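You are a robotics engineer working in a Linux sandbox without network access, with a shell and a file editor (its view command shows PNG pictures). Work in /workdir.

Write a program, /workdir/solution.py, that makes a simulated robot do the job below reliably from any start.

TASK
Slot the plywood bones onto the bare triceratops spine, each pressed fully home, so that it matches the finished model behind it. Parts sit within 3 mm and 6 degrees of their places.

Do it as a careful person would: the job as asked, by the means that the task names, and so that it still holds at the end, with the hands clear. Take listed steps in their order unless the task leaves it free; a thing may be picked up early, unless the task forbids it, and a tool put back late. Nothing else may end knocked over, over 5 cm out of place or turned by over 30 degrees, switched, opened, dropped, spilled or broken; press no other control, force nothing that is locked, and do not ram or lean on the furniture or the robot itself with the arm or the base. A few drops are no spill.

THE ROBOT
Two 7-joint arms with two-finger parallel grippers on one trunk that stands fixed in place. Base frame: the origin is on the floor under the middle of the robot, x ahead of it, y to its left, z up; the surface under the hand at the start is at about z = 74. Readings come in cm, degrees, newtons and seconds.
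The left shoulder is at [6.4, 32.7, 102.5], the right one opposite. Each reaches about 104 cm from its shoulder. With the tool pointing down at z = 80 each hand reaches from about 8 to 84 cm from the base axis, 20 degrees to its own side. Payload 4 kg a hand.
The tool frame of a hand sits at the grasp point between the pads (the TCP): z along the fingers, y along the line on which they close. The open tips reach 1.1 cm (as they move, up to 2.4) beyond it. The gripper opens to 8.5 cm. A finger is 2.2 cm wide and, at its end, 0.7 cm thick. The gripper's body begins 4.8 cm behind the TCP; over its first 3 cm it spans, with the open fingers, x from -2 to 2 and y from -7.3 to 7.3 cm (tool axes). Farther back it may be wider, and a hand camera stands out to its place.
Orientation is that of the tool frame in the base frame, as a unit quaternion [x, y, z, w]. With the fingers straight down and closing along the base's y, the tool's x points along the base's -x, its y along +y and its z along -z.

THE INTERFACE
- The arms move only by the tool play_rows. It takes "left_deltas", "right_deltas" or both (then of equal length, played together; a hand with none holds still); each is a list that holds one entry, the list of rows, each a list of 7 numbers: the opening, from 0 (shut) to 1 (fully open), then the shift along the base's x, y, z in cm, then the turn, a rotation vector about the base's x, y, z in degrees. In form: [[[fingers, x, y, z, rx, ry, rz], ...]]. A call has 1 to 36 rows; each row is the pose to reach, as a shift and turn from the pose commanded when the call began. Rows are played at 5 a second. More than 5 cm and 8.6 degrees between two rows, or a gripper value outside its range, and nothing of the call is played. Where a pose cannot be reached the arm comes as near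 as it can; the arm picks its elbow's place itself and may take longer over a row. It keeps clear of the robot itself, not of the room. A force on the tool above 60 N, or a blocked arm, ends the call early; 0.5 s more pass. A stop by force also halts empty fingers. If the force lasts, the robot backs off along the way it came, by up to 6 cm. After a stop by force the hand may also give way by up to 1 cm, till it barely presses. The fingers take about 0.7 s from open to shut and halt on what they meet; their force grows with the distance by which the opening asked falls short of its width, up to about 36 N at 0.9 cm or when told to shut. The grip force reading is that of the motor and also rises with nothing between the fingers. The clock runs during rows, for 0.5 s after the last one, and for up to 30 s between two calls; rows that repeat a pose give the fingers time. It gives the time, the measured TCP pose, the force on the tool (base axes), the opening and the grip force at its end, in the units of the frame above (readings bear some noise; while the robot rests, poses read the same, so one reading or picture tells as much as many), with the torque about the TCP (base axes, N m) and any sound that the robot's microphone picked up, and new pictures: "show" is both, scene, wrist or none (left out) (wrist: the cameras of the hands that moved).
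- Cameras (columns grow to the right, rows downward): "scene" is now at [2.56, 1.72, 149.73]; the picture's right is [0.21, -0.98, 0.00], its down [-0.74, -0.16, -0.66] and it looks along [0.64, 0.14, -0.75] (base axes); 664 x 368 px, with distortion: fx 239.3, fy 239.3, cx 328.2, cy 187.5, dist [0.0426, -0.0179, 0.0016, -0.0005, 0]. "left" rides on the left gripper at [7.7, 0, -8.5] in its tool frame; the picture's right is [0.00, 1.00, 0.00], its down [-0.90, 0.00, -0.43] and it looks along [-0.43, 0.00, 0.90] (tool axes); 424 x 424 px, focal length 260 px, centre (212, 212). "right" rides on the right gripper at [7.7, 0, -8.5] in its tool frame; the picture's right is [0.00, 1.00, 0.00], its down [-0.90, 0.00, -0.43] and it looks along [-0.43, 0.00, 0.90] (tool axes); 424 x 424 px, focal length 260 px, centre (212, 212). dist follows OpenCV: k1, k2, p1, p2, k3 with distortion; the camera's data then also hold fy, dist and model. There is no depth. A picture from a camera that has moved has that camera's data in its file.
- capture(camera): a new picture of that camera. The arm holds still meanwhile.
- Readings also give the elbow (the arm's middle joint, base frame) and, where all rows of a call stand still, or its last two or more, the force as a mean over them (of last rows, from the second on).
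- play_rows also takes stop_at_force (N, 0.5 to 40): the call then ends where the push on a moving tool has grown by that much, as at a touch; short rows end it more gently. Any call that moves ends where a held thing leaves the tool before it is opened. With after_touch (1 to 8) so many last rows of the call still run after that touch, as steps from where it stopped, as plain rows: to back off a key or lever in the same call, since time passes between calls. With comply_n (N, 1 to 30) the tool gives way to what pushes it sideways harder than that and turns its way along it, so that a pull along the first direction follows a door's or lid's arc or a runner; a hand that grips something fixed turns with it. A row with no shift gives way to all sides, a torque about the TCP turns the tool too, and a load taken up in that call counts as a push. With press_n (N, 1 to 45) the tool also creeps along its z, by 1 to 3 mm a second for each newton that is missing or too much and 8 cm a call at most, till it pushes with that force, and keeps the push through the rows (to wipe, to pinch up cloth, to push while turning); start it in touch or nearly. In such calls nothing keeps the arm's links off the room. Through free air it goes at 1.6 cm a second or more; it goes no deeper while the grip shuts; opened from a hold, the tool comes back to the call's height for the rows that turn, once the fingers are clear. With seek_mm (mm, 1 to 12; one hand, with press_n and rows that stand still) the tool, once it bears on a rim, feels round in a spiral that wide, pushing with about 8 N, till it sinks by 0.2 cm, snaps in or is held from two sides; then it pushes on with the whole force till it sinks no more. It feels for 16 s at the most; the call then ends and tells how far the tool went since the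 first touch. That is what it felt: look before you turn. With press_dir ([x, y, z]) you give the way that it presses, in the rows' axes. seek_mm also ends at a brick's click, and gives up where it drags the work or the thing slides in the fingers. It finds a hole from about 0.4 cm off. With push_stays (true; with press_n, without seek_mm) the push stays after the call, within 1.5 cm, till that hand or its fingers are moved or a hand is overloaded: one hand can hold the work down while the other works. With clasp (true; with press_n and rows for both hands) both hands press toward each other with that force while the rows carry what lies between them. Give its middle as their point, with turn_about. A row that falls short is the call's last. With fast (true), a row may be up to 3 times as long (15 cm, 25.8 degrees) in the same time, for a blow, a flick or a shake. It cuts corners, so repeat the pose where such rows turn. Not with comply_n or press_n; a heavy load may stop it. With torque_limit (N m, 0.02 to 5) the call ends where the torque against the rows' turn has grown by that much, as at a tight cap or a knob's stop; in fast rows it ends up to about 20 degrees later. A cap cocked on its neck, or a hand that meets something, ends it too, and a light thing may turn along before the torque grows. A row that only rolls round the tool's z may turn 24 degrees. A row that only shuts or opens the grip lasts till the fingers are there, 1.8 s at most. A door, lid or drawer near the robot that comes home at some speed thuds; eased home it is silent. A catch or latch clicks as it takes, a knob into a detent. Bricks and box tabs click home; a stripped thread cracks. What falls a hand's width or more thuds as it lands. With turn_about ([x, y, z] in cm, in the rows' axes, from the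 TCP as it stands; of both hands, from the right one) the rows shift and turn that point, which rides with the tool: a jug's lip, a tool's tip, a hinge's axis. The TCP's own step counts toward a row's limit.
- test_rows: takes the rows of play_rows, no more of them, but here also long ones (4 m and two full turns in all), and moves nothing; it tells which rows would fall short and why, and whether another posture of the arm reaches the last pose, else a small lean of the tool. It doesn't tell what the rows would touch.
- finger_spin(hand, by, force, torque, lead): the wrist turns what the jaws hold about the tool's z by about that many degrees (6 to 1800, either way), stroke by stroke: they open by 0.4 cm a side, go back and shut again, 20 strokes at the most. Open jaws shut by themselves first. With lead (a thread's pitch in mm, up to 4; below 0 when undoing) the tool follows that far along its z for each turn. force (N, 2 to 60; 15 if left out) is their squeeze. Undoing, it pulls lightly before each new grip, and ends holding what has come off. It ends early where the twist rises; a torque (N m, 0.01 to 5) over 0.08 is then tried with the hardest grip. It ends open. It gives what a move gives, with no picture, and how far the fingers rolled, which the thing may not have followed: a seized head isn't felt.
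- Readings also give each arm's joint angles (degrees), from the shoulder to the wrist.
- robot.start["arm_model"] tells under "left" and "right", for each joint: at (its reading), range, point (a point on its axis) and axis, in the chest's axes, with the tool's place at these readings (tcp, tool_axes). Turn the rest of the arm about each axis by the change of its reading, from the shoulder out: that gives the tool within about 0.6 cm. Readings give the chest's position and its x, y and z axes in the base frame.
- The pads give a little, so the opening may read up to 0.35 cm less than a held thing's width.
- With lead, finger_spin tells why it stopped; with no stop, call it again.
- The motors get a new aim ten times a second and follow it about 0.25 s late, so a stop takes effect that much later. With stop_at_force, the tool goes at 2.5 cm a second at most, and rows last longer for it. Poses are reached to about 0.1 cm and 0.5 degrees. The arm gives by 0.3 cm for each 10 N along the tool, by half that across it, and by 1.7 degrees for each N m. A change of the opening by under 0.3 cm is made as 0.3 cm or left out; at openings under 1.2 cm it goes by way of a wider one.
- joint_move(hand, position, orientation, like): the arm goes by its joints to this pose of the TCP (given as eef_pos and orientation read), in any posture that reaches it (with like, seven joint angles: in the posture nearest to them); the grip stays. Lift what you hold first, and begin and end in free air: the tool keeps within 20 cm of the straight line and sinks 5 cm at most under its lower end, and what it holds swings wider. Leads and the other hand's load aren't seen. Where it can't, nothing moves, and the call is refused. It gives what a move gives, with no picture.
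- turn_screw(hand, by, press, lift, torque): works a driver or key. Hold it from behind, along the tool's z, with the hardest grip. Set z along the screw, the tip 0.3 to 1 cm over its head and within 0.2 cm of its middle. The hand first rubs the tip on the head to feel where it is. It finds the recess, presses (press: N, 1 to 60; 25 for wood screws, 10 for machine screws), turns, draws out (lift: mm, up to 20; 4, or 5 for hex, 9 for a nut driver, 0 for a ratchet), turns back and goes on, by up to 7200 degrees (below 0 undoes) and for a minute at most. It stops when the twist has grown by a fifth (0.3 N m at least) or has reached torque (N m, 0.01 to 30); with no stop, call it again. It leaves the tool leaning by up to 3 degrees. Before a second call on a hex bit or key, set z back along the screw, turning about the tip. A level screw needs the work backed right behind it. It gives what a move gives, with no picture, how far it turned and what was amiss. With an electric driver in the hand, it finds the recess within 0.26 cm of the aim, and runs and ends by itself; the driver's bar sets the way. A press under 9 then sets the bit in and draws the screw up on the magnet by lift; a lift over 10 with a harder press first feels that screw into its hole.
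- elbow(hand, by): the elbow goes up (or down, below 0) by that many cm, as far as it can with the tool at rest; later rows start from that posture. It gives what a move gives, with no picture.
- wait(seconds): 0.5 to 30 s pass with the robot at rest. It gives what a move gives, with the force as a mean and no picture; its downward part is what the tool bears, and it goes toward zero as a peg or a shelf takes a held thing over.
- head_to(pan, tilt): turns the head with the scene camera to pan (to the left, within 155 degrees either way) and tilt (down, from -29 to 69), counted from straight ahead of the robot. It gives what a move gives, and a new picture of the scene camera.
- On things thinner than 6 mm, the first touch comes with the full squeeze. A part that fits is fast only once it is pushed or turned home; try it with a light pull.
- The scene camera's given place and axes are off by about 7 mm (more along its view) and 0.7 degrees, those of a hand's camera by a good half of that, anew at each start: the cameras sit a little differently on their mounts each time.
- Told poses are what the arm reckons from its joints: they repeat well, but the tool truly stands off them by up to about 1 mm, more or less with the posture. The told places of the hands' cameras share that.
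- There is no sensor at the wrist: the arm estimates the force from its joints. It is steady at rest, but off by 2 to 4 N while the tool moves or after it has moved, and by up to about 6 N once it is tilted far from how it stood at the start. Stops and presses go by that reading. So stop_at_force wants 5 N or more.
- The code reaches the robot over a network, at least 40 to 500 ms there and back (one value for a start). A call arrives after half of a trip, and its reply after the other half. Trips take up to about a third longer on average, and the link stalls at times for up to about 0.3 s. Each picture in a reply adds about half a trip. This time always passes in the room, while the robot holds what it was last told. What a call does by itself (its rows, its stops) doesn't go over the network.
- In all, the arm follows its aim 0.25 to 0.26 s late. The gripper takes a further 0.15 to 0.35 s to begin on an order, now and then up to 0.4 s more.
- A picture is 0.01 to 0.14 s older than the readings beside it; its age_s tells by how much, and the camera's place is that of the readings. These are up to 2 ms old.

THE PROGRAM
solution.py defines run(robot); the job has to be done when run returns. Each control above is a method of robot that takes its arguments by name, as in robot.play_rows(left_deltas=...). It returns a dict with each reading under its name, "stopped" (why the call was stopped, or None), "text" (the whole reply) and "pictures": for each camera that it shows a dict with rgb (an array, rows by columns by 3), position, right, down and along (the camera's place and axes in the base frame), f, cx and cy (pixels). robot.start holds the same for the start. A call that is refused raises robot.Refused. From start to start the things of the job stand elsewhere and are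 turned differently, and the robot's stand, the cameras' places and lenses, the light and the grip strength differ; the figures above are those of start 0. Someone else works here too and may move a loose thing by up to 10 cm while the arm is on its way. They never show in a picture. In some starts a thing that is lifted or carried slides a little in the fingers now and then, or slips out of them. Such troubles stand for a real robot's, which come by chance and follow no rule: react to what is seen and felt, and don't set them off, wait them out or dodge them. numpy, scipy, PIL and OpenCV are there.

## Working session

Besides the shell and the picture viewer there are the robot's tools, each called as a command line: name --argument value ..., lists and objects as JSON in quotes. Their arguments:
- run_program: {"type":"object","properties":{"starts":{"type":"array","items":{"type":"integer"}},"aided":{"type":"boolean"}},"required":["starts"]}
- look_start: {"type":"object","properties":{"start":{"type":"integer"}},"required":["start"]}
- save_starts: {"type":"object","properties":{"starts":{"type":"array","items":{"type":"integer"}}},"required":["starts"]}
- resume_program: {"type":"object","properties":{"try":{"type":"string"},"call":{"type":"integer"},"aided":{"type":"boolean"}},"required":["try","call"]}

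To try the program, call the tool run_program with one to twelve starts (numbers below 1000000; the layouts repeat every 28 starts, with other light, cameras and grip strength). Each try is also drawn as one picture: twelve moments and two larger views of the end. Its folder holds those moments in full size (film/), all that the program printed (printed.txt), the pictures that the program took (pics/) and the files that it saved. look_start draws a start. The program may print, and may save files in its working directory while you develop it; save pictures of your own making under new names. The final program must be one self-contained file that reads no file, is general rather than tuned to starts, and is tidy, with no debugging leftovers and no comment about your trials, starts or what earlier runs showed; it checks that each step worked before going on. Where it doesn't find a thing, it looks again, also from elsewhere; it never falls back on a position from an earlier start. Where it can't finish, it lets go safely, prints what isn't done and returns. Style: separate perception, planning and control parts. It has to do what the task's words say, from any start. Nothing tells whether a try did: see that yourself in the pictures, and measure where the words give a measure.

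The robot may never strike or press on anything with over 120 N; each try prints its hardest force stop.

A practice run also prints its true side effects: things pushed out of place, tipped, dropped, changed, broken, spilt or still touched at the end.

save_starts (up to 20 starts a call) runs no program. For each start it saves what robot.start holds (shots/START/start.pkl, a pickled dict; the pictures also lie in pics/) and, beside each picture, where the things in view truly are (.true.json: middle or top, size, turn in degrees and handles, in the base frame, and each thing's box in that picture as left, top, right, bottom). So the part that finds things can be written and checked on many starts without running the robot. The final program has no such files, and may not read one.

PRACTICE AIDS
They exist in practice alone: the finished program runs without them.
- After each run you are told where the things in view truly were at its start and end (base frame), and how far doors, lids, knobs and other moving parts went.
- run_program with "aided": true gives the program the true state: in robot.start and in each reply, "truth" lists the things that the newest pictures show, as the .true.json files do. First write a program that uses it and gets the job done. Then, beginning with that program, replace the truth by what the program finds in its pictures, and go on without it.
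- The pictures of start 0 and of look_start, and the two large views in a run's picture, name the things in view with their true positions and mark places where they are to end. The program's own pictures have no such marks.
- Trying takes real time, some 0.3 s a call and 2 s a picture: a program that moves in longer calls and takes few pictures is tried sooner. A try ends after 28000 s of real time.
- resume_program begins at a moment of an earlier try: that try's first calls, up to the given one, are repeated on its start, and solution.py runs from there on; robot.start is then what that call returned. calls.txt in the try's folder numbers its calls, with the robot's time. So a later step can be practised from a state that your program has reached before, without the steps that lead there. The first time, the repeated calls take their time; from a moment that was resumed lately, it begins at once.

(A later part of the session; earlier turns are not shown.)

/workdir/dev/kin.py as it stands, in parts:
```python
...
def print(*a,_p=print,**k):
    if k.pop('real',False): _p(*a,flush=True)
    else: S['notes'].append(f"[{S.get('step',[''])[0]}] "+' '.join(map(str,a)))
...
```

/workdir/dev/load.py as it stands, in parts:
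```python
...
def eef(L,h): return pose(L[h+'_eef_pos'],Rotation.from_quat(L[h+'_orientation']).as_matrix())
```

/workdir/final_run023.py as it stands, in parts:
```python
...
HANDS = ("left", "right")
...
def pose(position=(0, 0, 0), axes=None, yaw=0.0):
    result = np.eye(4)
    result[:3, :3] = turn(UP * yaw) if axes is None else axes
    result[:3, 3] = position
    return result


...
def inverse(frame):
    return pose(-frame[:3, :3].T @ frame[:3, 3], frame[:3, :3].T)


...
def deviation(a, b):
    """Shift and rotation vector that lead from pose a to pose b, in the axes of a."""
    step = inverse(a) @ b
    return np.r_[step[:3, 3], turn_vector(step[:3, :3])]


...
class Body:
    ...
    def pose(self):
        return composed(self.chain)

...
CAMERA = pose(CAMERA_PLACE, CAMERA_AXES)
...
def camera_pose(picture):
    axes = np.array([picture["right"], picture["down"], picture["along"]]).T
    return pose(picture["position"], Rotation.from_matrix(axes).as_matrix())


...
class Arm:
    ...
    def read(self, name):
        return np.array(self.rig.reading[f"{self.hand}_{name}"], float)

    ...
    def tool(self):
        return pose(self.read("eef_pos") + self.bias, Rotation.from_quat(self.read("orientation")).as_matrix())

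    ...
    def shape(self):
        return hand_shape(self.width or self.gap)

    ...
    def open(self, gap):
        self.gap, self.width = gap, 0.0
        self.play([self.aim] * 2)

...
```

```bash
cd /workdir && export OMP_NUM_THREADS=1 OPENBLAS_NUM_THREADS=1 && cat dev/load.py && cat > dev/b1.py <<'E'
import pickle,glob,sys
exec(open('/workdir/dev/load.py').read())
np.set_printoptions(suppress=True,precision=2,linewidth=200)
for path in sorted(glob.glob('runs/026*')+glob.glob('runs/022*')+glob.glob('runs/021*')):
    try: start,log=pickle.load(open(path+'/log.pkl','rb'))
    except Exception as e: print(path,e); continue
    reading=dict(start); out={h:[] for h in HANDS}
    for name,k,r in log:
        if isinstance(r,str): continue
        reading.update(r)
        if name=='capture' and k['camera'] in HANDS:
            h=k['camera']; tool=pose(reading[h+'_eef_pos'],Rotation.from_quat(reading[h+'_orientation']).as_matrix())
            link=camera_pose(r['pictures'][h])@inverse(CAMERA)
            out[h].append(np.r_[deviation(tool,link),link[:3,3]-tool[:3,3]])
    for h in HANDS:
        a=np.array(out[h]); print(path[5:],h,'tool frame',a[:,:6].mean(0),'sd',a[:,:6].std(0),'world',a[:,6:].mean(0),'sd',a[:,6:].std(0))
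E
python3 dev/b1.py; grep -n "mount " runs/026_start167/trace.txt
```

```text
import glob,sys,pickle,time
for f in sorted(glob.glob('/workdir/src/[0-8]*.py')):
    exec(compile(open(f).read(),f,'exec'))
np.set_printoptions(suppress=True,linewidth=200,precision=2)
def overlay(v,bodies):
    label,_=render(v,bodies)
    im=cv2.resize(v.rgb.astype(np.uint8)[:,:,::-1],None,fx=FINE,fy=FINE,interpolation=cv2.INTER_CUBIC)
    e=(label!=np.roll(label,1,0))|(label!=np.roll(label,1,1))
    im[e]=(255,255,0)
    m=cv2.resize(v.mask,None,fx=FINE,fy=FINE,interpolation=cv2.INTER_NEAREST)
    im[(m!=np.roll(m,1,0))|(m!=np.roll(m,1,1))]=(0,0,255)
    return im
def montage(ims,nc,path='v/o.png',scale=1):
    ims=[cv2.resize(i,None,fx=scale,fy=scale,interpolation=cv2.INTER_AREA) for i in ims]
    H=max(i.shape[0] for i in ims);W=max(i.shape[1] for i in ims)
    ims=[np.pad(i,((0,H-i.shape[0]),(0,W-i.shape[1]),(0,0))) for i in ims]
    while len(ims)%nc: ims.append(np.zeros_like(ims[0]))
    cv2.imwrite(path,np.vstack([np.hstack(ims[i:i+nc]) for i in range(0,len(ims),nc)]))
def eef(L,h): return pose(L[h+'_eef_pos'],Rotation.from_quat(L[h+'_orientation']).as_matrix())
021_start126 left tool frame [ 0.    0.02 -0.02  0.01 -0.02 -0.06] sd [0.06 0.06 0.02 0.07 0.05 0.04] world [ 0.01 -0.08  0.03] sd [0.02 0.02 0.02]
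021_start126 right tool frame [ 0.03  0.01  0.01 -0.01 -0.03 -0.05] sd [0.06 0.05 0.03 0.05 0.06 0.05] world [ 0.06 -0.06 -0.02] sd [0.02 0.02 0.02]
021_start135 left tool frame [ 0.01  0.01 -0.01  0.   -0.01  0.08] sd [0.05 0.04 0.02 0.06 0.05 0.04] world [ 0.06 -0.    0.02] sd [0.02 0.02 0.01]
021_start135 right tool frame [ 0.02 -0.02  0.04 -0.01  0.03  0.05] sd [0.04 0.04 0.03 0.05 0.05 0.06] world [ 0.06  0.04 -0.02] sd [0.02 0.02 0.02]
021_start140 left tool frame [-0.03  0.03 -0.01 -0.03  0.03  0.06] sd [0.08 0.05 0.03 0.09 0.06 0.04] world [-0.06 -0.09  0.02] sd [0.02 0.02 0.02]
021_start140 right tool frame [ 0.01 -0.02 -0.   -0.   -0.02 -0.02] sd [0.06 0.09 0.04 0.08 0.09 0.06] world [ 0.01 -0.11 -0.02] sd [0.02 0.02 0.02]
022_start109 left tool frame [-0.03  0.01 -0.04  0.03 -0.    0.02] sd [0.06 0.07 0.02 0.08 0.05 0.05] world [-0.07  0.08  0.03] sd [0.02 0.02 0.02]
022_start109 right tool frame [-0.04  0.01  0.03  0.02  0.   -0.  ] sd [0.06 0.06 0.03 0.06 0.07 0.04] world [-0.09  0.   -0.03] sd [0.01 0.02 0.01]
022_start113 left tool frame [-0.01 -0.03 -0.04  0.04 -0.03  0.08] sd [0.05 0.05 0.02 0.04 0.05 0.04] world [0.04 0.06 0.02] sd [0.02 0.02 0.02]
022_start113 right tool frame [-0.02 -0.02  0.07  0.01 -0.02  0.07] sd [0.04 0.04 0.02 0.05 0.05 0.04] world [-0.    0.07 -0.05] sd [0.03 0.03 0.02]
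022_start114 left tool frame [ 0.01 -0.01 -0.03  0.01 -0.02  0.07] sd [0.07 0.03 0.02 0.07 0.06 0.05] world [0.02 0.08 0.02] sd [0.02 0.01 0.02]
022_start114 right tool frame [ 0.02 -0.01  0.02 -0.01 -0.01  0.06] sd [0.04 0.05 0.02 0.06 0.05 0.05] world [-0.03  0.05 -0.02] sd [0.02 0.02 0.02]
022_start116 left tool frame [ 0.02  0.01 -0.04  0.02 -0.02  0.07] sd [0.06 0.06 0.03 0.06 0.06 0.05] world [0.05 0.08 0.03] sd [0.02 0.02 0.02]
022_start116 right tool frame [ 0.01 -0.02  0.02  0.02 -0.03  0.1 ] sd [0.07 0.07 0.02 0.05 0.06 0.05] world [-0.01  0.09 -0.02] sd [0.02 0.02 0.02]
022_start117 left tool frame [ 0.02  0.03 -0.02 -0.03 -0.03 -0.01] sd [0.07 0.06 0.04 0.06 0.06 0.05] world [-0.02 -0.1   0.03] sd [0.01 0.02 0.02]
022_start117 right tool frame [ 0.07  0.   -0.03 -0.02 -0.03  0.02] sd [0.05 0.06 0.03 0.06 0.05 0.05] world [ 0.06 -0.09 -0.03] sd [0.02 0.02 0.01]
022_start120 left tool frame [ 0.02 -0.02 -0.03  0.03 -0.03 -0.  ] sd [0.05 0.07 0.02 0.05 0.06 0.04] world [0.08 0.04 0.03] sd [0.02 0.02 0.02]
022_start120 right tool frame [-0.   -0.01  0.04  0.   -0.02 -0.01] sd [0.07 0.05 0.02 0.06 0.06 0.05] world [ 0.03  0.08 -0.01] sd [0.02 0.02 0.02]
022_start128 left tool frame [-0.    0.02 -0.06  0.02  0.   -0.02] sd [0.07 0.05 0.02 0.1  0.07 0.05] world [-0.02  0.1   0.03] sd [0.01 0.02 0.02]
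022_start128 right tool frame [-0.02 -0.02  0.02  0.04 -0.04  0.03] sd [0.07 0.05 0.02 0.06 0.09 0.05] world [-0.07  0.06 -0.02] sd [0.01 0.02 0.02]
022_start140 left tool frame [-0.03  0.02 -0.02 -0.02  0.02  0.05] sd [0.09 0.05 0.03 0.1  0.05 0.04] world [-0.06 -0.08  0.03] sd [0.02 0.02 0.02]
022_start140 right tool frame [ 0.01 -0.03 -0.    0.02 -0.02  0.  ] sd [0.06 0.09 0.03 0.09 0.08 0.05] world [ 0.02 -0.11 -0.02] sd [0.02 0.02 0.02]
026_start167 left tool frame [-0.18 -0.01  0.29  0.02  0.04 -0.04] sd [0.04 0.06 0.02 0.1  0.11 0.05] world [-0.05 -0.08 -0.25] sd [0.08 0.2  0.08]
026_start167 right tool frame [-0.22  0.04  0.43 -0.01 -0.03 -0.09] sd [0.06 0.04 0.04 0.11 0.11 0.05] world [-0.04  0.1  -0.39] sd [0.14 0.21 0.13]
40:      mount [ 0.03  0.04 -1.32 -0.43 -0.03 -0.33]
71:      mount [ 0.14  0.54 -1.55 -0.16  0.23 -0.06]
```

save_starts --starts '[142,143,144,145,146,147,148,149,150,151,152,153,154,155,156,157,158,159,160,161]'

```text
shots/142: start.pkl, pics/000_scene.true.json, pics/000_right.true.json, pics/000_left.true.json
shots/143: start.pkl, pics/000_scene.true.json, pics/000_right.true.json, pics/000_left.true.json
shots/144: start.pkl, pics/000_scene.true.json, pics/000_right.true.json, pics/000_left.true.json
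shots/145: start.pkl, pics/000_scene.true.json, pics/000_right.true.json, pics/000_left.true.json
shots/146: start.pkl, pics/000_scene.true.json, pics/000_right.true.json, pics/000_left.true.json
shots/147: start.pkl, pics/000_scene.true.json, pics/000_right.true.json, pics/000_left.true.json
shots/148: start.pkl, pics/000_scene.true.json, pics/000_right.true.json, pics/000_left.true.json
shots/149: start.pkl, pics/000_scene.true.json, pics/000_right.true.json, pics/000_left.true.json
shots/150: start.pkl, pics/000_scene.true.json, pics/000_right.true.json, pics/000_left.true.json
shots/151: start.pkl, pics/000_scene.true.json, pics/000_right.true.json, pics/000_left.true.json
shots/152: start.pkl, pics/000_scene.true.json, pics/000_right.true.json, pics/000_left.true.json
shots/153: start.pkl, pics/000_scene.true.json, pics/000_right.true.json, pics/000_left.true.json
shots/154: start.pkl, pics/000_scene.true.json, pics/000_right.true.json, pics/000_left.true.json
shots/155: start.pkl, pics/000_scene.true.json, pics/000_right.true.json, pics/000_left.true.json
shots/156: start.pkl, pics/000_scene.true.json, pics/000_right.true.json, pics/000_left.true.json
shots/157: start.pkl, pics/000_scene.true.json, pics/000_right.true.json, pics/000_left.true.json
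shots/158: start.pkl, pics/000_scene.true.json, pics/000_right.true.json, pics/000_left.true.json
shots/159: start.pkl, pics/000_scene.true.json, pics/000_right.true.json, pics/000_left.true.json
shots/160: start.pkl, pics/000_scene.true.json, pics/000_right.true.json, pics/000_left.true.json
shots/161: start.pkl, pics/000_scene.true.json, pics/000_right.true.json, pics/000_left.true.json
```

save_starts --starts '[162,163,164,165,166,167,168,169,100,101,102,103,104,105,106,107,108,109,110,111]'

```text
shots/162: start.pkl, pics/000_scene.true.json, pics/000_right.true.json, pics/000_left.true.json
shots/163: start.pkl, pics/000_scene.true.json, pics/000_right.true.json, pics/000_left.true.json
shots/164: start.pkl, pics/000_scene.true.json, pics/000_right.true.json, pics/000_left.true.json
shots/165: start.pkl, pics/000_scene.true.json, pics/000_right.true.json, pics/000_left.true.json
shots/166: start.pkl, pics/000_scene.true.json, pics/000_right.true.json, pics/000_left.true.json
shots/167: start.pkl, pics/000_scene.true.json, pics/000_right.true.json, pics/000_left.true.json
shots/168: start.pkl, pics/000_scene.true.json, pics/000_right.true.json, pics/000_left.true.json
shots/169: start.pkl, pics/000_scene.true.json, pics/000_right.true.json, pics/000_left.true.json
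shots/100: start.pkl, pics/000_scene.true.json, pics/000_right.true.json, pics/000_left.true.json
shots/101: start.pkl, pics/000_scene.true.json, pics/000_right.true.json, pics/000_left.true.json
shots/102: start.pkl, pics/000_scene.true.json, pics/000_right.true.json, pics/000_left.true.json
shots/103: start.pkl, pics/000_scene.true.json, pics/000_right.true.json, pics/000_left.true.json
shots/104: start.pkl, pics/000_scene.true.json, pics/000_right.true.json, pics/000_left.true.json
shots/105: start.pkl, pics/000_scene.true.json, pics/000_right.true.json, pics/000_left.true.json
shots/106: start.pkl, pics/000_scene.true.json, pics/000_right.true.json, pics/000_left.true.json
shots/107: start.pkl, pics/000_scene.true.json, pics/000_right.true.json, pics/000_left.true.json
shots/108: start.pkl, pics/000_scene.true.json, pics/000_right.true.json, pics/000_left.true.json
shots/109: start.pkl, pics/000_scene.true.json, pics/000_right.true.json, pics/000_left.true.json
shots/110: start.pkl, pics/000_scene.true.json, pics/000_right.true.json, pics/000_left.true.json
shots/111: start.pkl, pics/000_scene.true.json, pics/000_right.true.json, pics/000_left.true.json
```

```bash
cd /workdir && export OMP_NUM_THREADS=1 OPENBLAS_NUM_THREADS=1 && cat > dev/b2.py <<'E'
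import pickle,glob,sys,os
exec(open('/workdir/dev/load.py').read())
for s in sorted(int(os.path.basename(p)) for p in glob.glob('shots/*')):
    d=pickle.load(open(f'shots/{s}/start.pkl','rb')); line=f'{s:4d}'
    for h in HANDS:
        p=d['pictures'][h]; dev=deviation(eef(d,h)@CAMERA,camera_pose(p))
        line+=f"  {h} cam-frame {dev} f {p['f']:.1f} {p['cx']:.0f} {p['rgb'].shape[0]}"
    print(line)
E
python3 dev/b2.py; cat runs/025_start167/pics/202_right.json; cat runs/024_start165/pics/000_right.json
```

```text
   0  left cam-frame [ 0.01 -0.07 -0.05 -0.07  0.03 -0.  ] f 260.5 212 424  right cam-frame [-0.03 -0.06  0.01 -0.07  0.01  0.05] f 260.5 212 424
   1  left cam-frame [ 0.01 -0.09 -0.04 -0.04 -0.06 -0.06] f 260.5 212 424  right cam-frame [-0.06 -0.08 -0.04 -0.05  0.02 -0.02] f 260.5 212 424
   2  left cam-frame [ 0.   -0.05 -0.08 -0.09 -0.1  -0.02] f 260.5 212 424  right cam-frame [-0.04 -0.06 -0.01 -0.09 -0.17 -0.04] f 260.5 212 424
   3  left cam-frame [-0.04  0.05  0.01  0.02  0.01 -0.05] f 260.5 212 424  right cam-frame [0.   0.09 0.09 0.06 0.04 0.01] f 260.5 212 424
   4  left cam-frame [ 0.07 -0.07 -0.07  0.01 -0.01  0.09] f 260.5 212 424  right cam-frame [-0.05 -0.09 -0.05  0.01 -0.01 -0.01] f 260.5 212 424
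   5  left cam-frame [ 0.01  0.08 -0.02 -0.08 -0.03 -0.08] f 260.5 212 424  right cam-frame [ 0.1   0.03  0.04 -0.02 -0.08 -0.06] f 260.5 212 424
   6  left cam-frame [ 0.03 -0.05 -0.09  0.04 -0.1  -0.08] f 260.5 212 424  right cam-frame [-0.09 -0.11  0.   -0.02 -0.05 -0.  ] f 260.5 212 424
   7  left cam-frame [0.1  0.09 0.03 0.08 0.02 0.11] f 260.5 212 424  right cam-frame [0.09 0.   0.04 0.02 0.02 0.02] f 260.5 212 424
   8  left cam-frame [-0.06  0.04  0.01 -0.   -0.06 -0.01] f 260.5 212 424  right cam-frame [ 0.01  0.05  0.06  0.01 -0.05 -0.02] f 260.5 212 424
   9  left cam-frame [ 0.09  0.06 -0.02 -0.06 -0.04  0.06] f 260.5 212 424  right cam-frame [ 0.04  0.03  0.01 -0.04  0.02  0.06] f 260.5 212 424
  10  left cam-frame [-0.05 -0.06 -0.05  0.01  0.02  0.12] f 260.5 212 424  right cam-frame [-0.05 -0.04  0.02  0.04  0.04  0.17] f 260.5 212 424
  11  left cam-frame [-0.01 -0.08 -0.05  0.03 -0.02 -0.06] f 260.5 212 424  right cam-frame [-0.1  -0.07 -0.02 -0.01  0.   -0.07] f 260.5 212 424
  12  left cam-frame [ 0.07  0.06 -0.01 -0.11 -0.04  0.05] f 260.5 212 424  right cam-frame [ 0.1  -0.01  0.   -0.07 -0.08  0.05] f 260.5 212 424
  13  left cam-frame [-0.04 -0.08 -0.04  0.   -0.01  0.01] f 260.5 212 424  right cam-frame [-0.05 -0.05  0.02 -0.05 -0.    0.06] f 260.5 212 424
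  14  left cam-frame [ 0.03  0.07 -0.    0.07  0.01 -0.01] f 260.5 212 424  right cam-frame [ 0.1   0.    0.03  0.14  0.01 -0.09] f 260.5 212 424
  15  left cam-frame [ 0.14  0.02 -0.01 -0.04 -0.04 -0.01] f 260.5 212 424  right cam-frame [ 0.09 -0.06  0.01  0.02 -0.05 -0.14] f 260.5 212 424
  16  left cam-frame [ 0.08 -0.03 -0.06 -0.   -0.03  0.01] f 260.5 212 424  right cam-frame [ 0.   -0.05 -0.01 -0.07  0.01 -0.09] f 260.5 212 424
  17  left cam-frame [-0.07 -0.07 -0.04 -0.03 -0.02 -0.02] f 260.5 212 424  right cam-frame [-0.07  0.    0.02 -0.04 -0.06  0.07] f 260.5 212 424
  18  left cam-frame [ 0.05  0.12  0.01  0.03 -0.04  0.04] f 260.5 212 424  right cam-frame [ 0.06 -0.01  0.04  0.01 -0.03  0.05] f 260.5 212 424
  19  left cam-frame [ 0.07  0.06  0.02  0.13  0.05 -0.09] f 260.5 212 424  right cam-frame [ 0.07 -0.05  0.02  0.04  0.12 -0.12] f 260.5 212 424
  20  left cam-frame [ 0.12 -0.01 -0.04  0.01 -0.04 -0.01] f 260.5 212 424  right cam-frame [ 0.04 -0.06 -0.05  0.03 -0.04  0.01] f 260.5 212 424
  21  left cam-frame [ 0.07 -0.01 -0.02  0.11  0.08 -0.08] f 260.5 212 424  right cam-frame [ 0.03 -0.05  0.03  0.17  0.11  0.  ] f 260.5 212 424
  22  left cam-frame [-0.02  0.06  0.   -0.11  0.03  0.07] f 260.5 212 424  right cam-frame [ 0.05  0.05  0.06 -0.05  0.06  0.1 ] f 260.5 212 424
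  23  left cam-frame [ 0.    0.1  -0.01 -0.   -0.04  0.04] f 260.5 212 424  right cam-frame [ 0.03  0.03  0.04  0.08 -0.02 -0.03] f 260.5 212 424
  24  left cam-frame [-0.09  0.04  0.13 -0.01  0.1  -0.11] f 260.5 212 424  right cam-frame [-0.09  0.04  0.23 -0.01  0.1  -0.11] f 260.5 212 424
  25  left cam-frame [-0.04 -0.03 -0.05 -0.04 -0.04  0.01] f 260.5 212 424  right cam-frame [-0.07 -0.02 -0.01 -0.    0.01  0.01] f 260.5 212 424
  26  left cam-frame [ 0.09  0.04 -0.02  0.01  0.03 -0.01] f 260.5 212 424  right cam-frame [ 0.12 -0.08  0.03  0.06  0.02  0.07] f 260.5 212 424
  27  left cam-frame [-0.04 -0.05 -0.05  0.05 -0.01 -0.03] f 260.5 212 424  right cam-frame [-0.07 -0.02  0.01 -0.02  0.02 -0.12] f 260.5 212 424
 100  left cam-frame [ 0.09 -0.01 -0.03  0.01 -0.01  0.04] f 260.5 212 424  right cam-frame [ 0.09 -0.1  -0.02  0.02 -0.04 -0.  ] f 260.5 212 424
 101  left cam-frame [-0.02 -0.06 -0.07 -0.01 -0.    0.07] f 260.5 212 424  right cam-frame [-0.04 -0.06 -0.01  0.03 -0.03 -0.05] f 260.5 212 424
 102  left cam-frame [ 0.07  0.   -0.01  0.07 -0.06 -0.05] f 260.5 212 424  right cam-frame [ 0.07 -0.05 -0.    0.12 -0.07 -0.07] f 260.5 212 424
 103  left cam-frame [-0.01  0.1   0.04 -0.03 -0.07 -0.03] f 260.5 212 424  right cam-frame [ 0.05  0.01  0.07 -0.09 -0.1  -0.09] f 260.5 212 424
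 104  left cam-frame [-0.04  0.09  0.01 -0.07 -0.04  0.05] f 260.5 212 424  right cam-frame [ 0.04  0.04  0.08 -0.09 -0.1   0.01] f 260.5 212 424
 105  left cam-frame [ 0.1  -0.01 -0.03 -0.04  0.05 -0.14] f 260.5 212 424  right cam-frame [ 0.04 -0.07  0.   -0.03  0.04 -0.08] f 260.5 212 424
 106  left cam-frame [-0.05  0.04 -0.03  0.01  0.12 -0.06] f 260.5 212 424  right cam-frame [ 0.02  0.05  0.05  0.02  0.08 -0.06] f 260.5 212 424
 107  left cam-frame [-0.1   0.09 -0.   -0.02 -0.02 -0.  ] f 260.5 212 424  right cam-frame [-0.02  0.05  0.04 -0.08 -0.07  0.01] f 260.5 212 424
 108  left cam-frame [ 0.05 -0.09 -0.07 -0.08 -0.02  0.04] f 260.5 212 424  right cam-frame [-0.06 -0.1  -0.02 -0.03  0.09  0.02] f 260.5 212 424
 109  left cam-frame [ 0.07 -0.05 -0.05 -0.04  0.03 -0.  ] f 260.5 212 424  right cam-frame [-0.01 -0.11  0.   -0.05  0.   -0.02] f 260.5 212 424
 110  left cam-frame [ 0.1  -0.01 -0.04 -0.08 -0.04  0.03] f 260.5 212 424  right cam-frame [ 0.06 -0.09 -0.01 -0.07 -0.07  0.12] f 260.5 212 424
 111  left cam-frame [-0.01 -0.07 -0.07  0.04 -0.07 -0.07] f 260.5 212 424  right cam-frame [-0.09 -0.06  0.01  0.04 -0.02 -0.06] f 260.5 212 424
 142  left cam-frame [ 0.05 -0.03 -0.05  0.01 -0.06 -0.04] f 260.5 212 424  right cam-frame [-0.01 -0.1  -0.03 -0.04 -0.08 -0.18] f 260.5 212 424
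 143  left cam-frame [ 0.05  0.07  0.02  0.    0.11 -0.04] f 260.5 212 424  right cam-frame [ 0.08  0.01  0.01 -0.01  0.03  0.01] f 260.5 212 424
 144  left cam-frame [-0.09  0.05  0.    0.1  -0.09 -0.02] f 260.5 212 424  right cam-frame [-0.06  0.08  0.06  0.13 -0.06  0.05] f 260.5 212 424
 145  left cam-frame [-0.01 -0.1  -0.06 -0.    0.01  0.07] f 260.5 212 424  right cam-frame [-0.08 -0.06  0.01 -0.07 -0.01 -0.03] f 260.5 212 424
 146  left cam-frame [ 0.05 -0.04 -0.06  0.07  0.12 -0.03] f 260.5 212 424  right cam-frame [-0.01 -0.08 -0.02 -0.01  0.07 -0.01] f 260.5 212 424
 147  left cam-frame [ 0.02 -0.07 -0.06  0.08 -0.01  0.02] f 260.5 212 424  right cam-frame [-0.04 -0.04  0.01  0.08 -0.05 -0.02] f 260.5 212 424
 148  left cam-frame [ 0.09  0.08 -0.02 -0.09  0.06 -0.08] f 260.5 212 424  right cam-frame [ 0.08 -0.02  0.05 -0.14 -0.01 -0.08] f 260.5 212 424
 149  left cam-frame [ 0.05 -0.03 -0.04 -0.03 -0.03 -0.  ] f 260.5 212 424  right cam-frame [ 0.04 -0.09 -0.01  0.04 -0.06 -0.02] f 260.5 212 424
 150  left cam-frame [ 0.07  0.07  0.01  0.02 -0.07 -0.05] f 260.5 212 424  right cam-frame [ 0.08  0.    0.03  0.03 -0.06 -0.03] f 260.5 212 424
 151  left cam-frame [ 0.05 -0.03 -0.06 -0.06  0.05 -0.03] f 260.5 212 424  right cam-frame [ 0.03 -0.06  0.01 -0.01  0.01 -0.09] f 260.5 212 424
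 152  left cam-frame [-0.01 -0.06 -0.05 -0.11 -0.01  0.05] f 260.5 212 424  right cam-frame [-0.07 -0.04 -0.01 -0.07  0.06  0.  ] f 260.5 212 424
 153  left cam-frame [ 0.    0.06 -0.01 -0.08 -0.04 -0.  ] f 260.5 212 424  right cam-frame [ 0.05  0.06  0.01 -0.05  0.02  0.01] f 260.5 212 424
 154  left cam-frame [ 0.06  0.07  0.04  0.02 -0.08  0.09] f 260.5 212 424  right cam-frame [ 0.08  0.04  0.06  0.05 -0.09  0.07] f 260.5 212 424
 155  left cam-frame [ 0.04 -0.05 -0.05 -0.02  0.01  0.13] f 260.5 212 424  right cam-frame [-0.01 -0.09 -0.03 -0.05 -0.04  0.2 ] f 260.5 212 424
 156  left cam-frame [ 0.09 -0.04 -0.05 -0.05 -0.08 -0.02] f 260.5 212 424  right cam-frame [ 0.06 -0.06 -0.01  0.02 -0.08  0.01] f 260.5 212 424
 157  left cam-frame [-0.04  0.07 -0.02 -0.07  0.08  0.05] f 260.5 212 424  right cam-frame [ 0.01  0.07  0.06 -0.05  0.02  0.07] f 260.5 212 424
 158  left cam-frame [ 0.09 -0.03 -0.04 -0.08 -0.04 -0.03] f 260.5 212 424  right cam-frame [ 0.02 -0.09 -0.   -0.07 -0.03  0.01] f 260.5 212 424
 159  left cam-frame [ 0.1  -0.01 -0.04  0.    0.05 -0.07] f 260.5 212 424  right cam-frame [ 0.11 -0.08 -0.01  0.07  0.03 -0.08] f 260.5 212 424
 160  left cam-frame [-0.08 -0.04 -0.06  0.01  0.01 -0.08] f 260.5 212 424  right cam-frame [-0.08  0.01  0.03  0.01  0.01 -0.02] f 260.5 212 424
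 161  left cam-frame [ 0.03 -0.07 -0.06 -0.08  0.02 -0.01] f 260.5 212 424  right cam-frame [-0.07 -0.09 -0.01 -0.04  0.06 -0.04] f 260.5 212 424
 162  left cam-frame [-0.08  0.01 -0.05  0.07 -0.01  0.06] f 260.5 212 424  right cam-frame [-0.03  0.04  0.02  0.03 -0.09  0.03] f 260.5 212 424
 163  left cam-frame [ 0.04 -0.07 -0.07 -0.04 -0.05 -0.  ] f 260.5 212 424  right cam-frame [ 0.04 -0.08 -0.01  0.02 -0.05  0.08] f 260.5 212 424
 164  left cam-frame [-0.08 -0.01 -0.02  0.05  0.09  0.02] f 260.5 212 424  right cam-frame [-0.08 -0.19 -0.    0.03  0.05  0.03] f 260.5 212 424
 165  left cam-frame [-0.08 -0.   -0.01 -0.1  -0.05  0.1 ] f 260.5 212 424  right cam-frame [-0.09  0.03  0.05 -0.08 -0.04  0.08] f 260.5 212 424
 166  left cam-frame [-0.07 -0.04 -0.03 -0.11 -0.06 -0.1 ] f 260.5 212 424  right cam-frame [-0.04  0.    0.01 -0.02 -0.16 -0.02] f 260.5 212 424
 167  left cam-frame [-0.01 -0.08  0.31  0.02  0.18  0.02] f 260.5 212 424  right cam-frame [-0.02 -0.06  0.46 -0.06  0.15 -0.02] f 260.5 212 424
 168  left cam-frame [ 0.03  0.06  0.03 -0.11 -0.02 -0.05] f 260.5 212 424  right cam-frame [ 0.09  0.06  0.06 -0.06 -0.03  0.01] f 260.5 212 424
 169  left cam-frame [ 0.02  0.06  0.01  0.07 -0.02  0.04] f 260.5 212 424  right cam-frame [ 0.05 -0.   -0.01  0.12 -0.03 -0.01] f 260.5 212 424
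{"position": [76.08, 5.51, 111.67], "right": [0.5798, -0.8147, 0.0144], "down": [-0.8047, -0.5698, 0.1667], "along": [-0.1276, -0.1081, -0.9859], "f": 260.5, "cx": 212.0, "cy": 212.0, "age_s": 0.046}{"position": [41.61, -23.05, 109.31], "right": [0.0036, 1.0, -0.0001], "down": [0.9013, -0.0032, 0.4332], "along": [0.4332, -0.0016, -0.9014], "f": 260.5, "cx": 212.0, "cy": 212.0, "age_s": 0.028}
```

```bash
cd /workdir && for d in runs/*/; do [ -f $d/trace.txt ] && grep -h "^ *mount \[" $d/trace.txt | head -2 | tr -d '\n' | sed "s|^|$(basename $d | cut -d_ -f2) |;s|  *| |g" && echo; done | grep mount | sort -u -k1,1 | cut -c1-130
```

```text
start104 mount [-0.3 0.47 1.08 -0.27 -0.12 0.19] mount [ 0.22 0.3 -0.5 0.31 0.14 -0.16]
start105 mount [ 0.22 0.25 0.74 0.4 -0.35 -0.38] mount [ 0.14 0.34 0.49 -0.12 0.22 0.13]
start107 mount [ 0.22 -0.09 0.73 0.3 0.18 0.11] mount [-0.42 0.13 -0.12 0.31 0.5 -0.23]
start109 mount [-0.22 0.11 0.8 -0.16 -0.33 0.04] mount [ 0.02 0.07 0.49 0.16 0.03 -0.2 ]
start110 mount [-0.29 -0.22 -0.25 0.26 -0.36 0.31] mount [-0.11 -0.23 -0.3 0.16 0.02 0.08]
start111 mount [-0.03 0.03 0.38 -0.24 -0.02 -0.03] mount [-0.15 -0.13 0.1 0.06 -0.11 0.4 ]
start112 mount [ 0.42 -0.05 -0.18 -0.02 0.05 0.09] mount [-0.08 0.19 0.18 0.14 0.07 -0.39]
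start113 mount [-0.32 0.2 1.18 -0.23 0.31 0.11] mount [ 0.04 0.08 -1.03 -0.11 -0.3 0. ]
start114 mount [ 0.03 -0.17 0.24 -0.19 -0.11 0.16] mount [-0.1 0.05 0.37 0.17 0.31 -0.05]
start115 mount [-0.04 -0.34 -0.38 0.14 -0.38 0.1 ] mount [ 0.08 0.15 -0.59 -0.07 0.04 -0.06]
start116 mount [ 0.12 -0.12 -0.65 0.32 0.06 -0.13] mount [-0.11 -0.12 -0.71 0.28 -0.06 -0. ]
start117 mount [-0.62 0.1 0.09 0.14 -0.25 -0.04] mount [-0.04 0.21 0.19 -0.06 0.2 -0.28]
start118 mount [ 0.22 0.41 0.16 0.13 0.08 -0.08] mount [ 0.13 0.21 -1. -0.14 0.08 -0.25]
start119 mount [-0.46 0.36 -0.12 0.19 0.15 -0.14] mount [ 0.16 0.32 -0.71 -0.26 0.14 0.05]
start120 mount [-0.08 -0.04 -0.8 -0.16 0.11 0.04] mount [ 0.31 0.05 0.06 0.34 0.5 -0.11]
start121 mount [-0.12 -0.15 0.69 0.04 -0.32 0.24] mount [-0.17 -0.36 -0.04 0.13 0.09 0.42]
start122 mount [-0.21 -0.17 0.8 0.18 0.12 0.19] mount [ 0.01 -0.15 -0.41 0.05 0.11 0.03]
start123 mount [-0.05 -0.25 -0.02 0.28 -0.1 0.13] mount [-0.03 -0.19 0.31 0.26 0.12 -0.13]
start124 mount [-0.04 -0.13 -0.3 -0.06 0.09 0.33] mount [ 0.14 0.13 -0.19 0.2 -0.35 -0.65]
start125 mount [ 0.14 -0.13 -0.06 -0.01 0.07 0.21] mount [ 0.07 0.04 0.02 0.12 -0.16 -0.05]
start126 mount [ 0.37 0.09 0.24 0.15 -0.16 -0. ] mount [-0.26 0.21 1.15 0. 0.1 0.04]
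start127 mount [ 0.24 -0.24 0.21 0.18 -0.06 0.38] mount [ 0.39 0.14 -0.24 0.28 0.04 -0.22]
start128 mount [-0.12 -0.28 0.21 0.15 -0.41 -0.07] mount [-0.11 -0.38 0.64 0.56 0.16 -0.28]
start129 mount [0. 0. 0. 0. 0. 0.] mount [ 0.32 -0.25 0.57 -0.07 0.35 0.06]
start135 mount [-0.59 -0.08 -0.74 0.1 -0.11 -0.49] mount [ 0.6 -0.2 0.19 -0.16 0.18 -0.12]
start140 mount [ 0.3 -0.16 0.25 0.15 0.05 -0.05] mount [-0.09 -0.09 -0.26 0.52 0.22 -0.02]
start167 mount [ 0.03 0.04 -1.32 -0.43 -0.03 -0.33] mount [ 0.14 0.54 -1.55 -0.16 0.23 -0.06]
start30 mount [-0.19 0.59 0.38 0. 0.29 0.17] mount [ 0.25 0.32 -0.74 -0.28 0.23 -0.11]
start33 mount [ 0.19 0.42 0.41 0.27 0.35 -0.03] mount [-0.06 -0.28 -0.28 -0.06 -0.21 -0.37]
start36 mount [-0.24 0. 0.44 0.29 -0.4 0.16] mount [-0.19 0.1 -0.85 0.18 -0.14 -0.39]
start38 mount [ 0.31 0.01 -0.32 -0.01 0.08 -0.01] mount [-0.27 -0.19 -0.06 0.24 0.18 -0.14]
start41 mount [-0.07 -0.36 -0.5 0.22 -0.29 -0.01] mount [-0.13 0.34 -0.28 0.04 -0.09 0.21]
start44 mount [ 0.18 -0.41 -0.11 0.7 -0.13 0.18] mount [ 0.02 -0.06 0.09 -0.07 -0.09 -0.23]
start57 mount [-0.28 0.38 -0.04 0.27 0.12 -0.02] mount [-0.1 -0.11 -0.18 -0.05 0.16 0.19]
start59 mount [-0.18 0.09 0.16 0.02 -0.16 0.02] mount [-0.24 0.42 0.59 -0.02 0.04 0.05]
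start60 mount [ 0.15 -0.32 -0.58 0.32 -0.08 -0.01] mount [-0.45 -0.04 -1.21 0.02 0.01 0.32]
start62 mount [ 0.13 -0.15 0.18 0.54 0.02 0.27] mount [-0.15 0.08 -0.82 0.11 0.05 -0.1 ]
start63 mount [-0.02 -0.03 0.19 -0.56 0.25 -0.25] mount [-0.01 0.06 -0.69 -0.36 0.03 0.37]
start65 mount [-0.3 -0.12 -0.55 0.13 0.14 0.18] mount [ 0.22 0.09 -0.43 -0.13 -0.04 -0.09]
start67 mount [-0.2 -0.06 0.04 -0.16 -0.01 0.15] mount [-0.51 0.22 0.36 0.38 0.26 -0.16]
start68 mount [ 0.12 -0.26 -0.63 -0.16 0.1 0.15] mount [-0.04 0.15 -0.62 0.41 0.12 -0.15]
start70 mount [ 0.24 0.26 -0.13 -0.11 -0. -0.17] mount [-0.24 0.42 1.03 -0.27 -0.16 0. ]
start71 mount [-0.38 -0.44 1.18 -0.09 -0.42 0.07] mount [-0.32 0.05 -0.43 0.1 -0.3 -0.03]
start73 mount [ 0.04 0.45 0.22 -0.43 0.15 -0.02] mount [ 0.27 -0.01 0.26 0.03 -0.11 0.02]
start74 mount [ 0.01 -0.64 -0.03 -0.08 -0.33 0.17] mount [-0.05 0.13 -0.68 0.24 0.01 -0.23]
start75 mount [-0.05 0.29 0.39 -0.18 -0.18 0.02] mount [ 0.38 0.01 0.54 -0.23 0.13 -0.06]
start76 mount [ 0.01 -0.13 -0.18 -0.04 -0.16 0.21] mount [ 0.02 -0.38 -0.02 0.29 0.08 0.12]
start77 mount [-0.1 -0.07 -0.17 0.2 0.28 -0.1 ] mount [-0.25 0.27 -0.4 -0.08 0.33 -0.02]
start78 mount [ 0.39 0.06 -0.04 0.06 0.52 0.2 ] mount [-0.24 -0.08 0.51 -0.04 -0.03 -0.05]
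start79 mount [-0.65 0.23 -0.5 0.22 0. -0.1 ] mount [-0.25 0.25 -0.51 -0.03 -0.2 0.04]
start80 mount [ 0.21 -0.19 -0.52 0.27 -0.33 -0.29] mount [ 0.11 -0.24 0.35 0.25 0.13 0.02]
start81 mount [-0.34 0.22 0.26 0.38 0.11 0.17] mount [ 0.09 0.13 0.37 0.22 0.13 -0.41]
start82 mount [-0.07 0.36 -0.14 0.13 0.04 0.14] mount [ 0.06 0.17 -0.75 -0.1 0.18 0. ]
start83 mount [ 0.11 -0.28 -0.72 -0.15 0.02 -0.04] mount [-0.19 -0.09 0.96 -0.04 -0.22 0.3 ]
start84 mount [ 0.05 -0.25 -1.15 -0.03 -0.14 0.23] mount [-0.11 0.25 0.41 0.32 -0.25 -0.15]
start85 mount [-0.21 -0.5 0.48 0.24 -0.07 -0.13] mount [-0.05 -0.02 0.41 0.22 -0.22 -0.15]
start86 mount [ 0.21 0.2 0.2 0.16 -0.46 -0.4 ] mount [ 0.26 0. 0.33 0.34 0.07 -0.35]
start87 mount [ 0.38 0.06 0.51 -0.12 -0.11 -0.07] mount [-0.37 0.34 -0.44 -0.03 0.02 0.09]
start88 mount [ 0.03 -0.09 0.25 0.27 -0.18 0.11] mount [-0.19 0.44 0.07 -0.39 0.02 0.14]
start89 mount [-0.15 -0.24 -0.4 0.15 -0.11 -0.02] mount [ 0.26 -0.06 -0.49 -0.01 -0.06 -0.56]
start90 mount [ 0.11 -0.18 -0.18 0.08 0.18 0.16] mount [-0.07 0.27 0.65 -0.05 0.04 -0.19]
start91 mount [-0.4 0.03 -0.32 -0.07 -0.1 0.03] mount [ 0.05 0.09 0.21 -0.02 -0.03 0.16]
start92 mount [-0.23 -0.23 -0.28 0.34 0.23 0.13] mount [ 0.02 -0.28 -0.4 0.33 0.11 0.04]
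start93 mount [-0.16 -0.13 0.17 0.28 -0.35 0.26] mount [-0.13 0.41 0.15 -0.11 0.09 0.07]
start94 mount [-0.06 0.29 0.15 -0.03 -0.08 0.19] mount [ 0.06 0.01 -0.21 -0.05 -0.12 -0.36]
start95 mount [ 0.11 0. -0.21 0.07 0.26 0.37] mount [-0.3 -0.33 -0.39 0.09 -0.08 -0.27]
```

save_starts --starts '[1000,1001,1002,1003,1004,1005,1006,1007,1008,1009,1010,1011,1012,1013,1014,1015,1016,1017,1018,1019]'

```text
shots/1000: start.pkl, pics/000_scene.true.json, pics/000_right.true.json, pics/000_left.true.json
shots/1001: start.pkl, pics/000_scene.true.json, pics/000_right.true.json, pics/000_left.true.json
shots/1002: start.pkl, pics/000_scene.true.json, pics/000_right.true.json, pics/000_left.true.json
shots/1003: start.pkl, pics/000_scene.true.json, pics/000_right.true.json, pics/000_left.true.json
shots/1004: start.pkl, pics/000_scene.true.json, pics/000_right.true.json, pics/000_left.true.json
shots/1005: start.pkl, pics/000_scene.true.json, pics/000_right.true.json, pics/000_left.true.json
shots/1006: start.pkl, pics/000_scene.true.json, pics/000_right.true.json, pics/000_left.true.json
shots/1007: start.pkl, pics/000_scene.true.json, pics/000_right.true.json, pics/000_left.true.json
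shots/1008: start.pkl, pics/000_scene.true.json, pics/000_right.true.json, pics/000_left.true.json
shots/1009: start.pkl, pics/000_scene.true.json, pics/000_right.true.json, pics/000_left.true.json
shots/1010: start.pkl, pics/000_scene.true.json, pics/000_right.true.json, pics/000_left.true.json
shots/1011: start.pkl, pics/000_scene.true.json, pics/000_right.true.json, pics/000_left.true.json
shots/1012: start.pkl, pics/000_scene.true.json, pics/000_right.true.json, pics/000_left.true.json
shots/1013: start.pkl, pics/000_scene.true.json, pics/000_right.true.json, pics/000_left.true.json
shots/1014: start.pkl, pics/000_scene.true.json, pics/000_right.true.json, pics/000_left.true.json
shots/1015: start.pkl, pics/000_scene.true.json, pics/000_right.true.json, pics/000_left.true.json
shots/1016: start.pkl, pics/000_scene.true.json, pics/000_right.true.json, pics/000_left.true.json
shots/1017: start.pkl, pics/000_scene.true.json, pics/000_right.true.json, pics/000_left.true.json
shots/1018: start.pkl, pics/000_scene.true.json, pics/000_right.true.json, pics/000_left.true.json
shots/1019: start.pkl, pics/000_scene.true.json, pics/000_right.true.json, pics/000_left.true.json
```

save_starts --starts '[1020,1021,1022,1023,1024,1025,1026,1027,1028,1029,1030,1031,1032,1033,1034,1035,1036,1037,1038,1039]'

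```text
shots/1020: start.pkl, pics/000_scene.true.json, pics/000_right.true.json, pics/000_left.true.json
shots/1021: start.pkl, pics/000_scene.true.json, pics/000_right.true.json, pics/000_left.true.json
shots/1022: start.pkl, pics/000_scene.true.json, pics/000_right.true.json, pics/000_left.true.json
shots/1023: start.pkl, pics/000_scene.true.json, pics/000_right.true.json, pics/000_left.true.json
shots/1024: start.pkl, pics/000_scene.true.json, pics/000_right.true.json, pics/000_left.true.json
shots/1025: start.pkl, pics/000_scene.true.json, pics/000_right.true.json, pics/000_left.true.json
shots/1026: start.pkl, pics/000_scene.true.json, pics/000_right.true.json, pics/000_left.true.json
shots/1027: start.pkl, pics/000_scene.true.json, pics/000_right.true.json, pics/000_left.true.json
shots/1028: start.pkl, pics/000_scene.true.json, pics/000_right.true.json, pics/000_left.true.json
shots/1029: start.pkl, pics/000_scene.true.json, pics/000_right.true.json, pics/000_left.true.json
shots/1030: start.pkl, pics/000_scene.true.json, pics/000_right.true.json, pics/000_left.true.json
shots/1031: start.pkl, pics/000_scene.true.json, pics/000_right.true.json, pics/000_left.true.json
shots/1032: start.pkl, pics/000_scene.true.json, pics/000_right.true.json, pics/000_left.true.json
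shots/1033: start.pkl, pics/000_scene.true.json, pics/000_right.true.json, pics/000_left.true.json
shots/1034: start.pkl, pics/000_scene.true.json, pics/000_right.true.json, pics/000_left.true.json
shots/1035: start.pkl, pics/000_scene.true.json, pics/000_right.true.json, pics/000_left.true.json
shots/1036: start.pkl, pics/000_scene.true.json, pics/000_right.true.json, pics/000_left.true.json
shots/1037: start.pkl, pics/000_scene.true.json, pics/000_right.true.json, pics/000_left.true.json
shots/1038: start.pkl, pics/000_scene.true.json, pics/000_right.true.json, pics/000_left.true.json
shots/1039: start.pkl, pics/000_scene.true.json, pics/000_right.true.json, pics/000_left.true.json
```

save_starts --starts '[1040,1041,1042,1043,1044,1045,1046,1047,1048,1049,1050,1051,1052,1053,1054,1055,1056,1057,1058,1059]'

```text
shots/1040: start.pkl, pics/000_scene.true.json, pics/000_right.true.json, pics/000_left.true.json
shots/1041: start.pkl, pics/000_scene.true.json, pics/000_right.true.json, pics/000_left.true.json
shots/1042: start.pkl, pics/000_scene.true.json, pics/000_right.true.json, pics/000_left.true.json
shots/1043: start.pkl, pics/000_scene.true.json, pics/000_right.true.json, pics/000_left.true.json
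shots/1044: start.pkl, pics/000_scene.true.json, pics/000_right.true.json, pics/000_left.true.json
shots/1045: start.pkl, pics/000_scene.true.json, pics/000_right.true.json, pics/000_left.true.json
shots/1046: start.pkl, pics/000_scene.true.json, pics/000_right.true.json, pics/000_left.true.json
shots/1047: start.pkl, pics/000_scene.true.json, pics/000_right.true.json, pics/000_left.true.json
shots/1048: start.pkl, pics/000_scene.true.json, pics/000_right.true.json, pics/000_left.true.json
shots/1049: start.pkl, pics/000_scene.true.json, pics/000_right.true.json, pics/000_left.true.json
shots/1050: start.pkl, pics/000_scene.true.json, pics/000_right.true.json, pics/000_left.true.json
shots/1051: start.pkl, pics/000_scene.true.json, pics/000_right.true.json, pics/000_left.true.json
shots/1052: start.pkl, pics/000_scene.true.json, pics/000_right.true.json, pics/000_left.true.json
shots/1053: start.pkl, pics/000_scene.true.json, pics/000_right.true.json, pics/000_left.true.json
shots/1054: start.pkl, pics/000_scene.true.json, pics/000_right.true.json, pics/000_left.true.json
shots/1055: start.pkl, pics/000_scene.true.json, pics/000_right.true.json, pics/000_left.true.json
shots/1056: start.pkl, pics/000_scene.true.json, pics/000_right.true.json, pics/000_left.true.json
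shots/1057: start.pkl, pics/000_scene.true.json, pics/000_right.true.json, pics/000_left.true.json
shots/1058: start.pkl, pics/000_scene.true.json, pics/000_right.true.json, pics/000_left.true.json
shots/1059: start.pkl, pics/000_scene.true.json, pics/000_right.true.json, pics/000_left.true.json
```

save_starts --starts '[1060,1061,1062,1063,1064,1065,1066,1067,1068,1069,1070,1071,1072,1073,1074,1075,1076,1077,1078,1079]'

```text
shots/1060: start.pkl, pics/000_scene.true.json, pics/000_right.true.json, pics/000_left.true.json
shots/1061: start.pkl, pics/000_scene.true.json, pics/000_right.true.json, pics/000_left.true.json
shots/1062: start.pkl, pics/000_scene.true.json, pics/000_right.true.json, pics/000_left.true.json
shots/1063: start.pkl, pics/000_scene.true.json, pics/000_right.true.json, pics/000_left.true.json
shots/1064: start.pkl, pics/000_scene.true.json, pics/000_right.true.json, pics/000_left.true.json
shots/1065: start.pkl, pics/000_scene.true.json, pics/000_right.true.json, pics/000_left.true.json
shots/1066: start.pkl, pics/000_scene.true.json, pics/000_right.true.json, pics/000_left.true.json
shots/1067: start.pkl, pics/000_scene.true.json, pics/000_right.true.json, pics/000_left.true.json
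shots/1068: start.pkl, pics/000_scene.true.json, pics/000_right.true.json, pics/000_left.true.json
shots/1069: start.pkl, pics/000_scene.true.json, pics/000_right.true.json, pics/000_left.true.json
shots/1070: start.pkl, pics/000_scene.true.json, pics/000_right.true.json, pics/000_left.true.json
shots/1071: start.pkl, pics/000_scene.true.json, pics/000_right.true.json, pics/000_left.true.json
shots/1072: start.pkl, pics/000_scene.true.json, pics/000_right.true.json, pics/000_left.true.json
shots/1073: start.pkl, pics/000_scene.true.json, pics/000_right.true.json, pics/000_left.true.json
shots/1074: start.pkl, pics/000_scene.true.json, pics/000_right.true.json, pics/000_left.true.json
shots/1075: start.pkl, pics/000_scene.true.json, pics/000_right.true.json, pics/000_left.true.json
shots/1076: start.pkl, pics/000_scene.true.json, pics/000_right.true.json, pics/000_left.true.json
shots/1077: start.pkl, pics/000_scene.true.json, pics/000_right.true.json, pics/000_left.true.json
shots/1078: start.pkl, pics/000_scene.true.json, pics/000_right.true.json, pics/000_left.true.json
shots/1079: start.pkl, pics/000_scene.true.json, pics/000_right.true.json, pics/000_left.true.json
```

save_starts --starts '[1080,1081,1082,1083,1084,1085,1086,1087,1088,1089,1090,1091,1092,1093,1094,1095,1096,1097,1098,1099]'

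```text
shots/1080: start.pkl, pics/000_scene.true.json, pics/000_right.true.json, pics/000_left.true.json
shots/1081: start.pkl, pics/000_scene.true.json, pics/000_right.true.json, pics/000_left.true.json
shots/1082: start.pkl, pics/000_scene.true.json, pics/000_right.true.json, pics/000_left.true.json
shots/1083: start.pkl, pics/000_scene.true.json, pics/000_right.true.json, pics/000_left.true.json
shots/1084: start.pkl, pics/000_scene.true.json, pics/000_right.true.json, pics/000_left.true.json
shots/1085: start.pkl, pics/000_scene.true.json, pics/000_right.true.json, pics/000_left.true.json
shots/1086: start.pkl, pics/000_scene.true.json, pics/000_right.true.json, pics/000_left.true.json
shots/1087: start.pkl, pics/000_scene.true.json, pics/000_right.true.json, pics/000_left.true.json
shots/1088: start.pkl, pics/000_scene.true.json, pics/000_right.true.json, pics/000_left.true.json
shots/1089: start.pkl, pics/000_scene.true.json, pics/000_right.true.json, pics/000_left.true.json
shots/1090: start.pkl, pics/000_scene.true.json, pics/000_right.true.json, pics/000_left.true.json
shots/1091: start.pkl, pics/000_scene.true.json, pics/000_right.true.json, pics/000_left.true.json
shots/1092: start.pkl, pics/000_scene.true.json, pics/000_right.true.json, pics/000_left.true.json
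shots/1093: start.pkl, pics/000_scene.true.json, pics/000_right.true.json, pics/000_left.true.json
shots/1094: start.pkl, pics/000_scene.true.json, pics/000_right.true.json, pics/000_left.true.json
shots/1095: start.pkl, pics/000_scene.true.json, pics/000_right.true.json, pics/000_left.true.json
shots/1096: start.pkl, pics/000_scene.true.json, pics/000_right.true.json, pics/000_left.true.json
shots/1097: start.pkl, pics/000_scene.true.json, pics/000_right.true.json, pics/000_left.true.json
shots/1098: start.pkl, pics/000_scene.true.json, pics/000_right.true.json, pics/000_left.true.json
shots/1099: start.pkl, pics/000_scene.true.json, pics/000_right.true.json, pics/000_left.true.json
```

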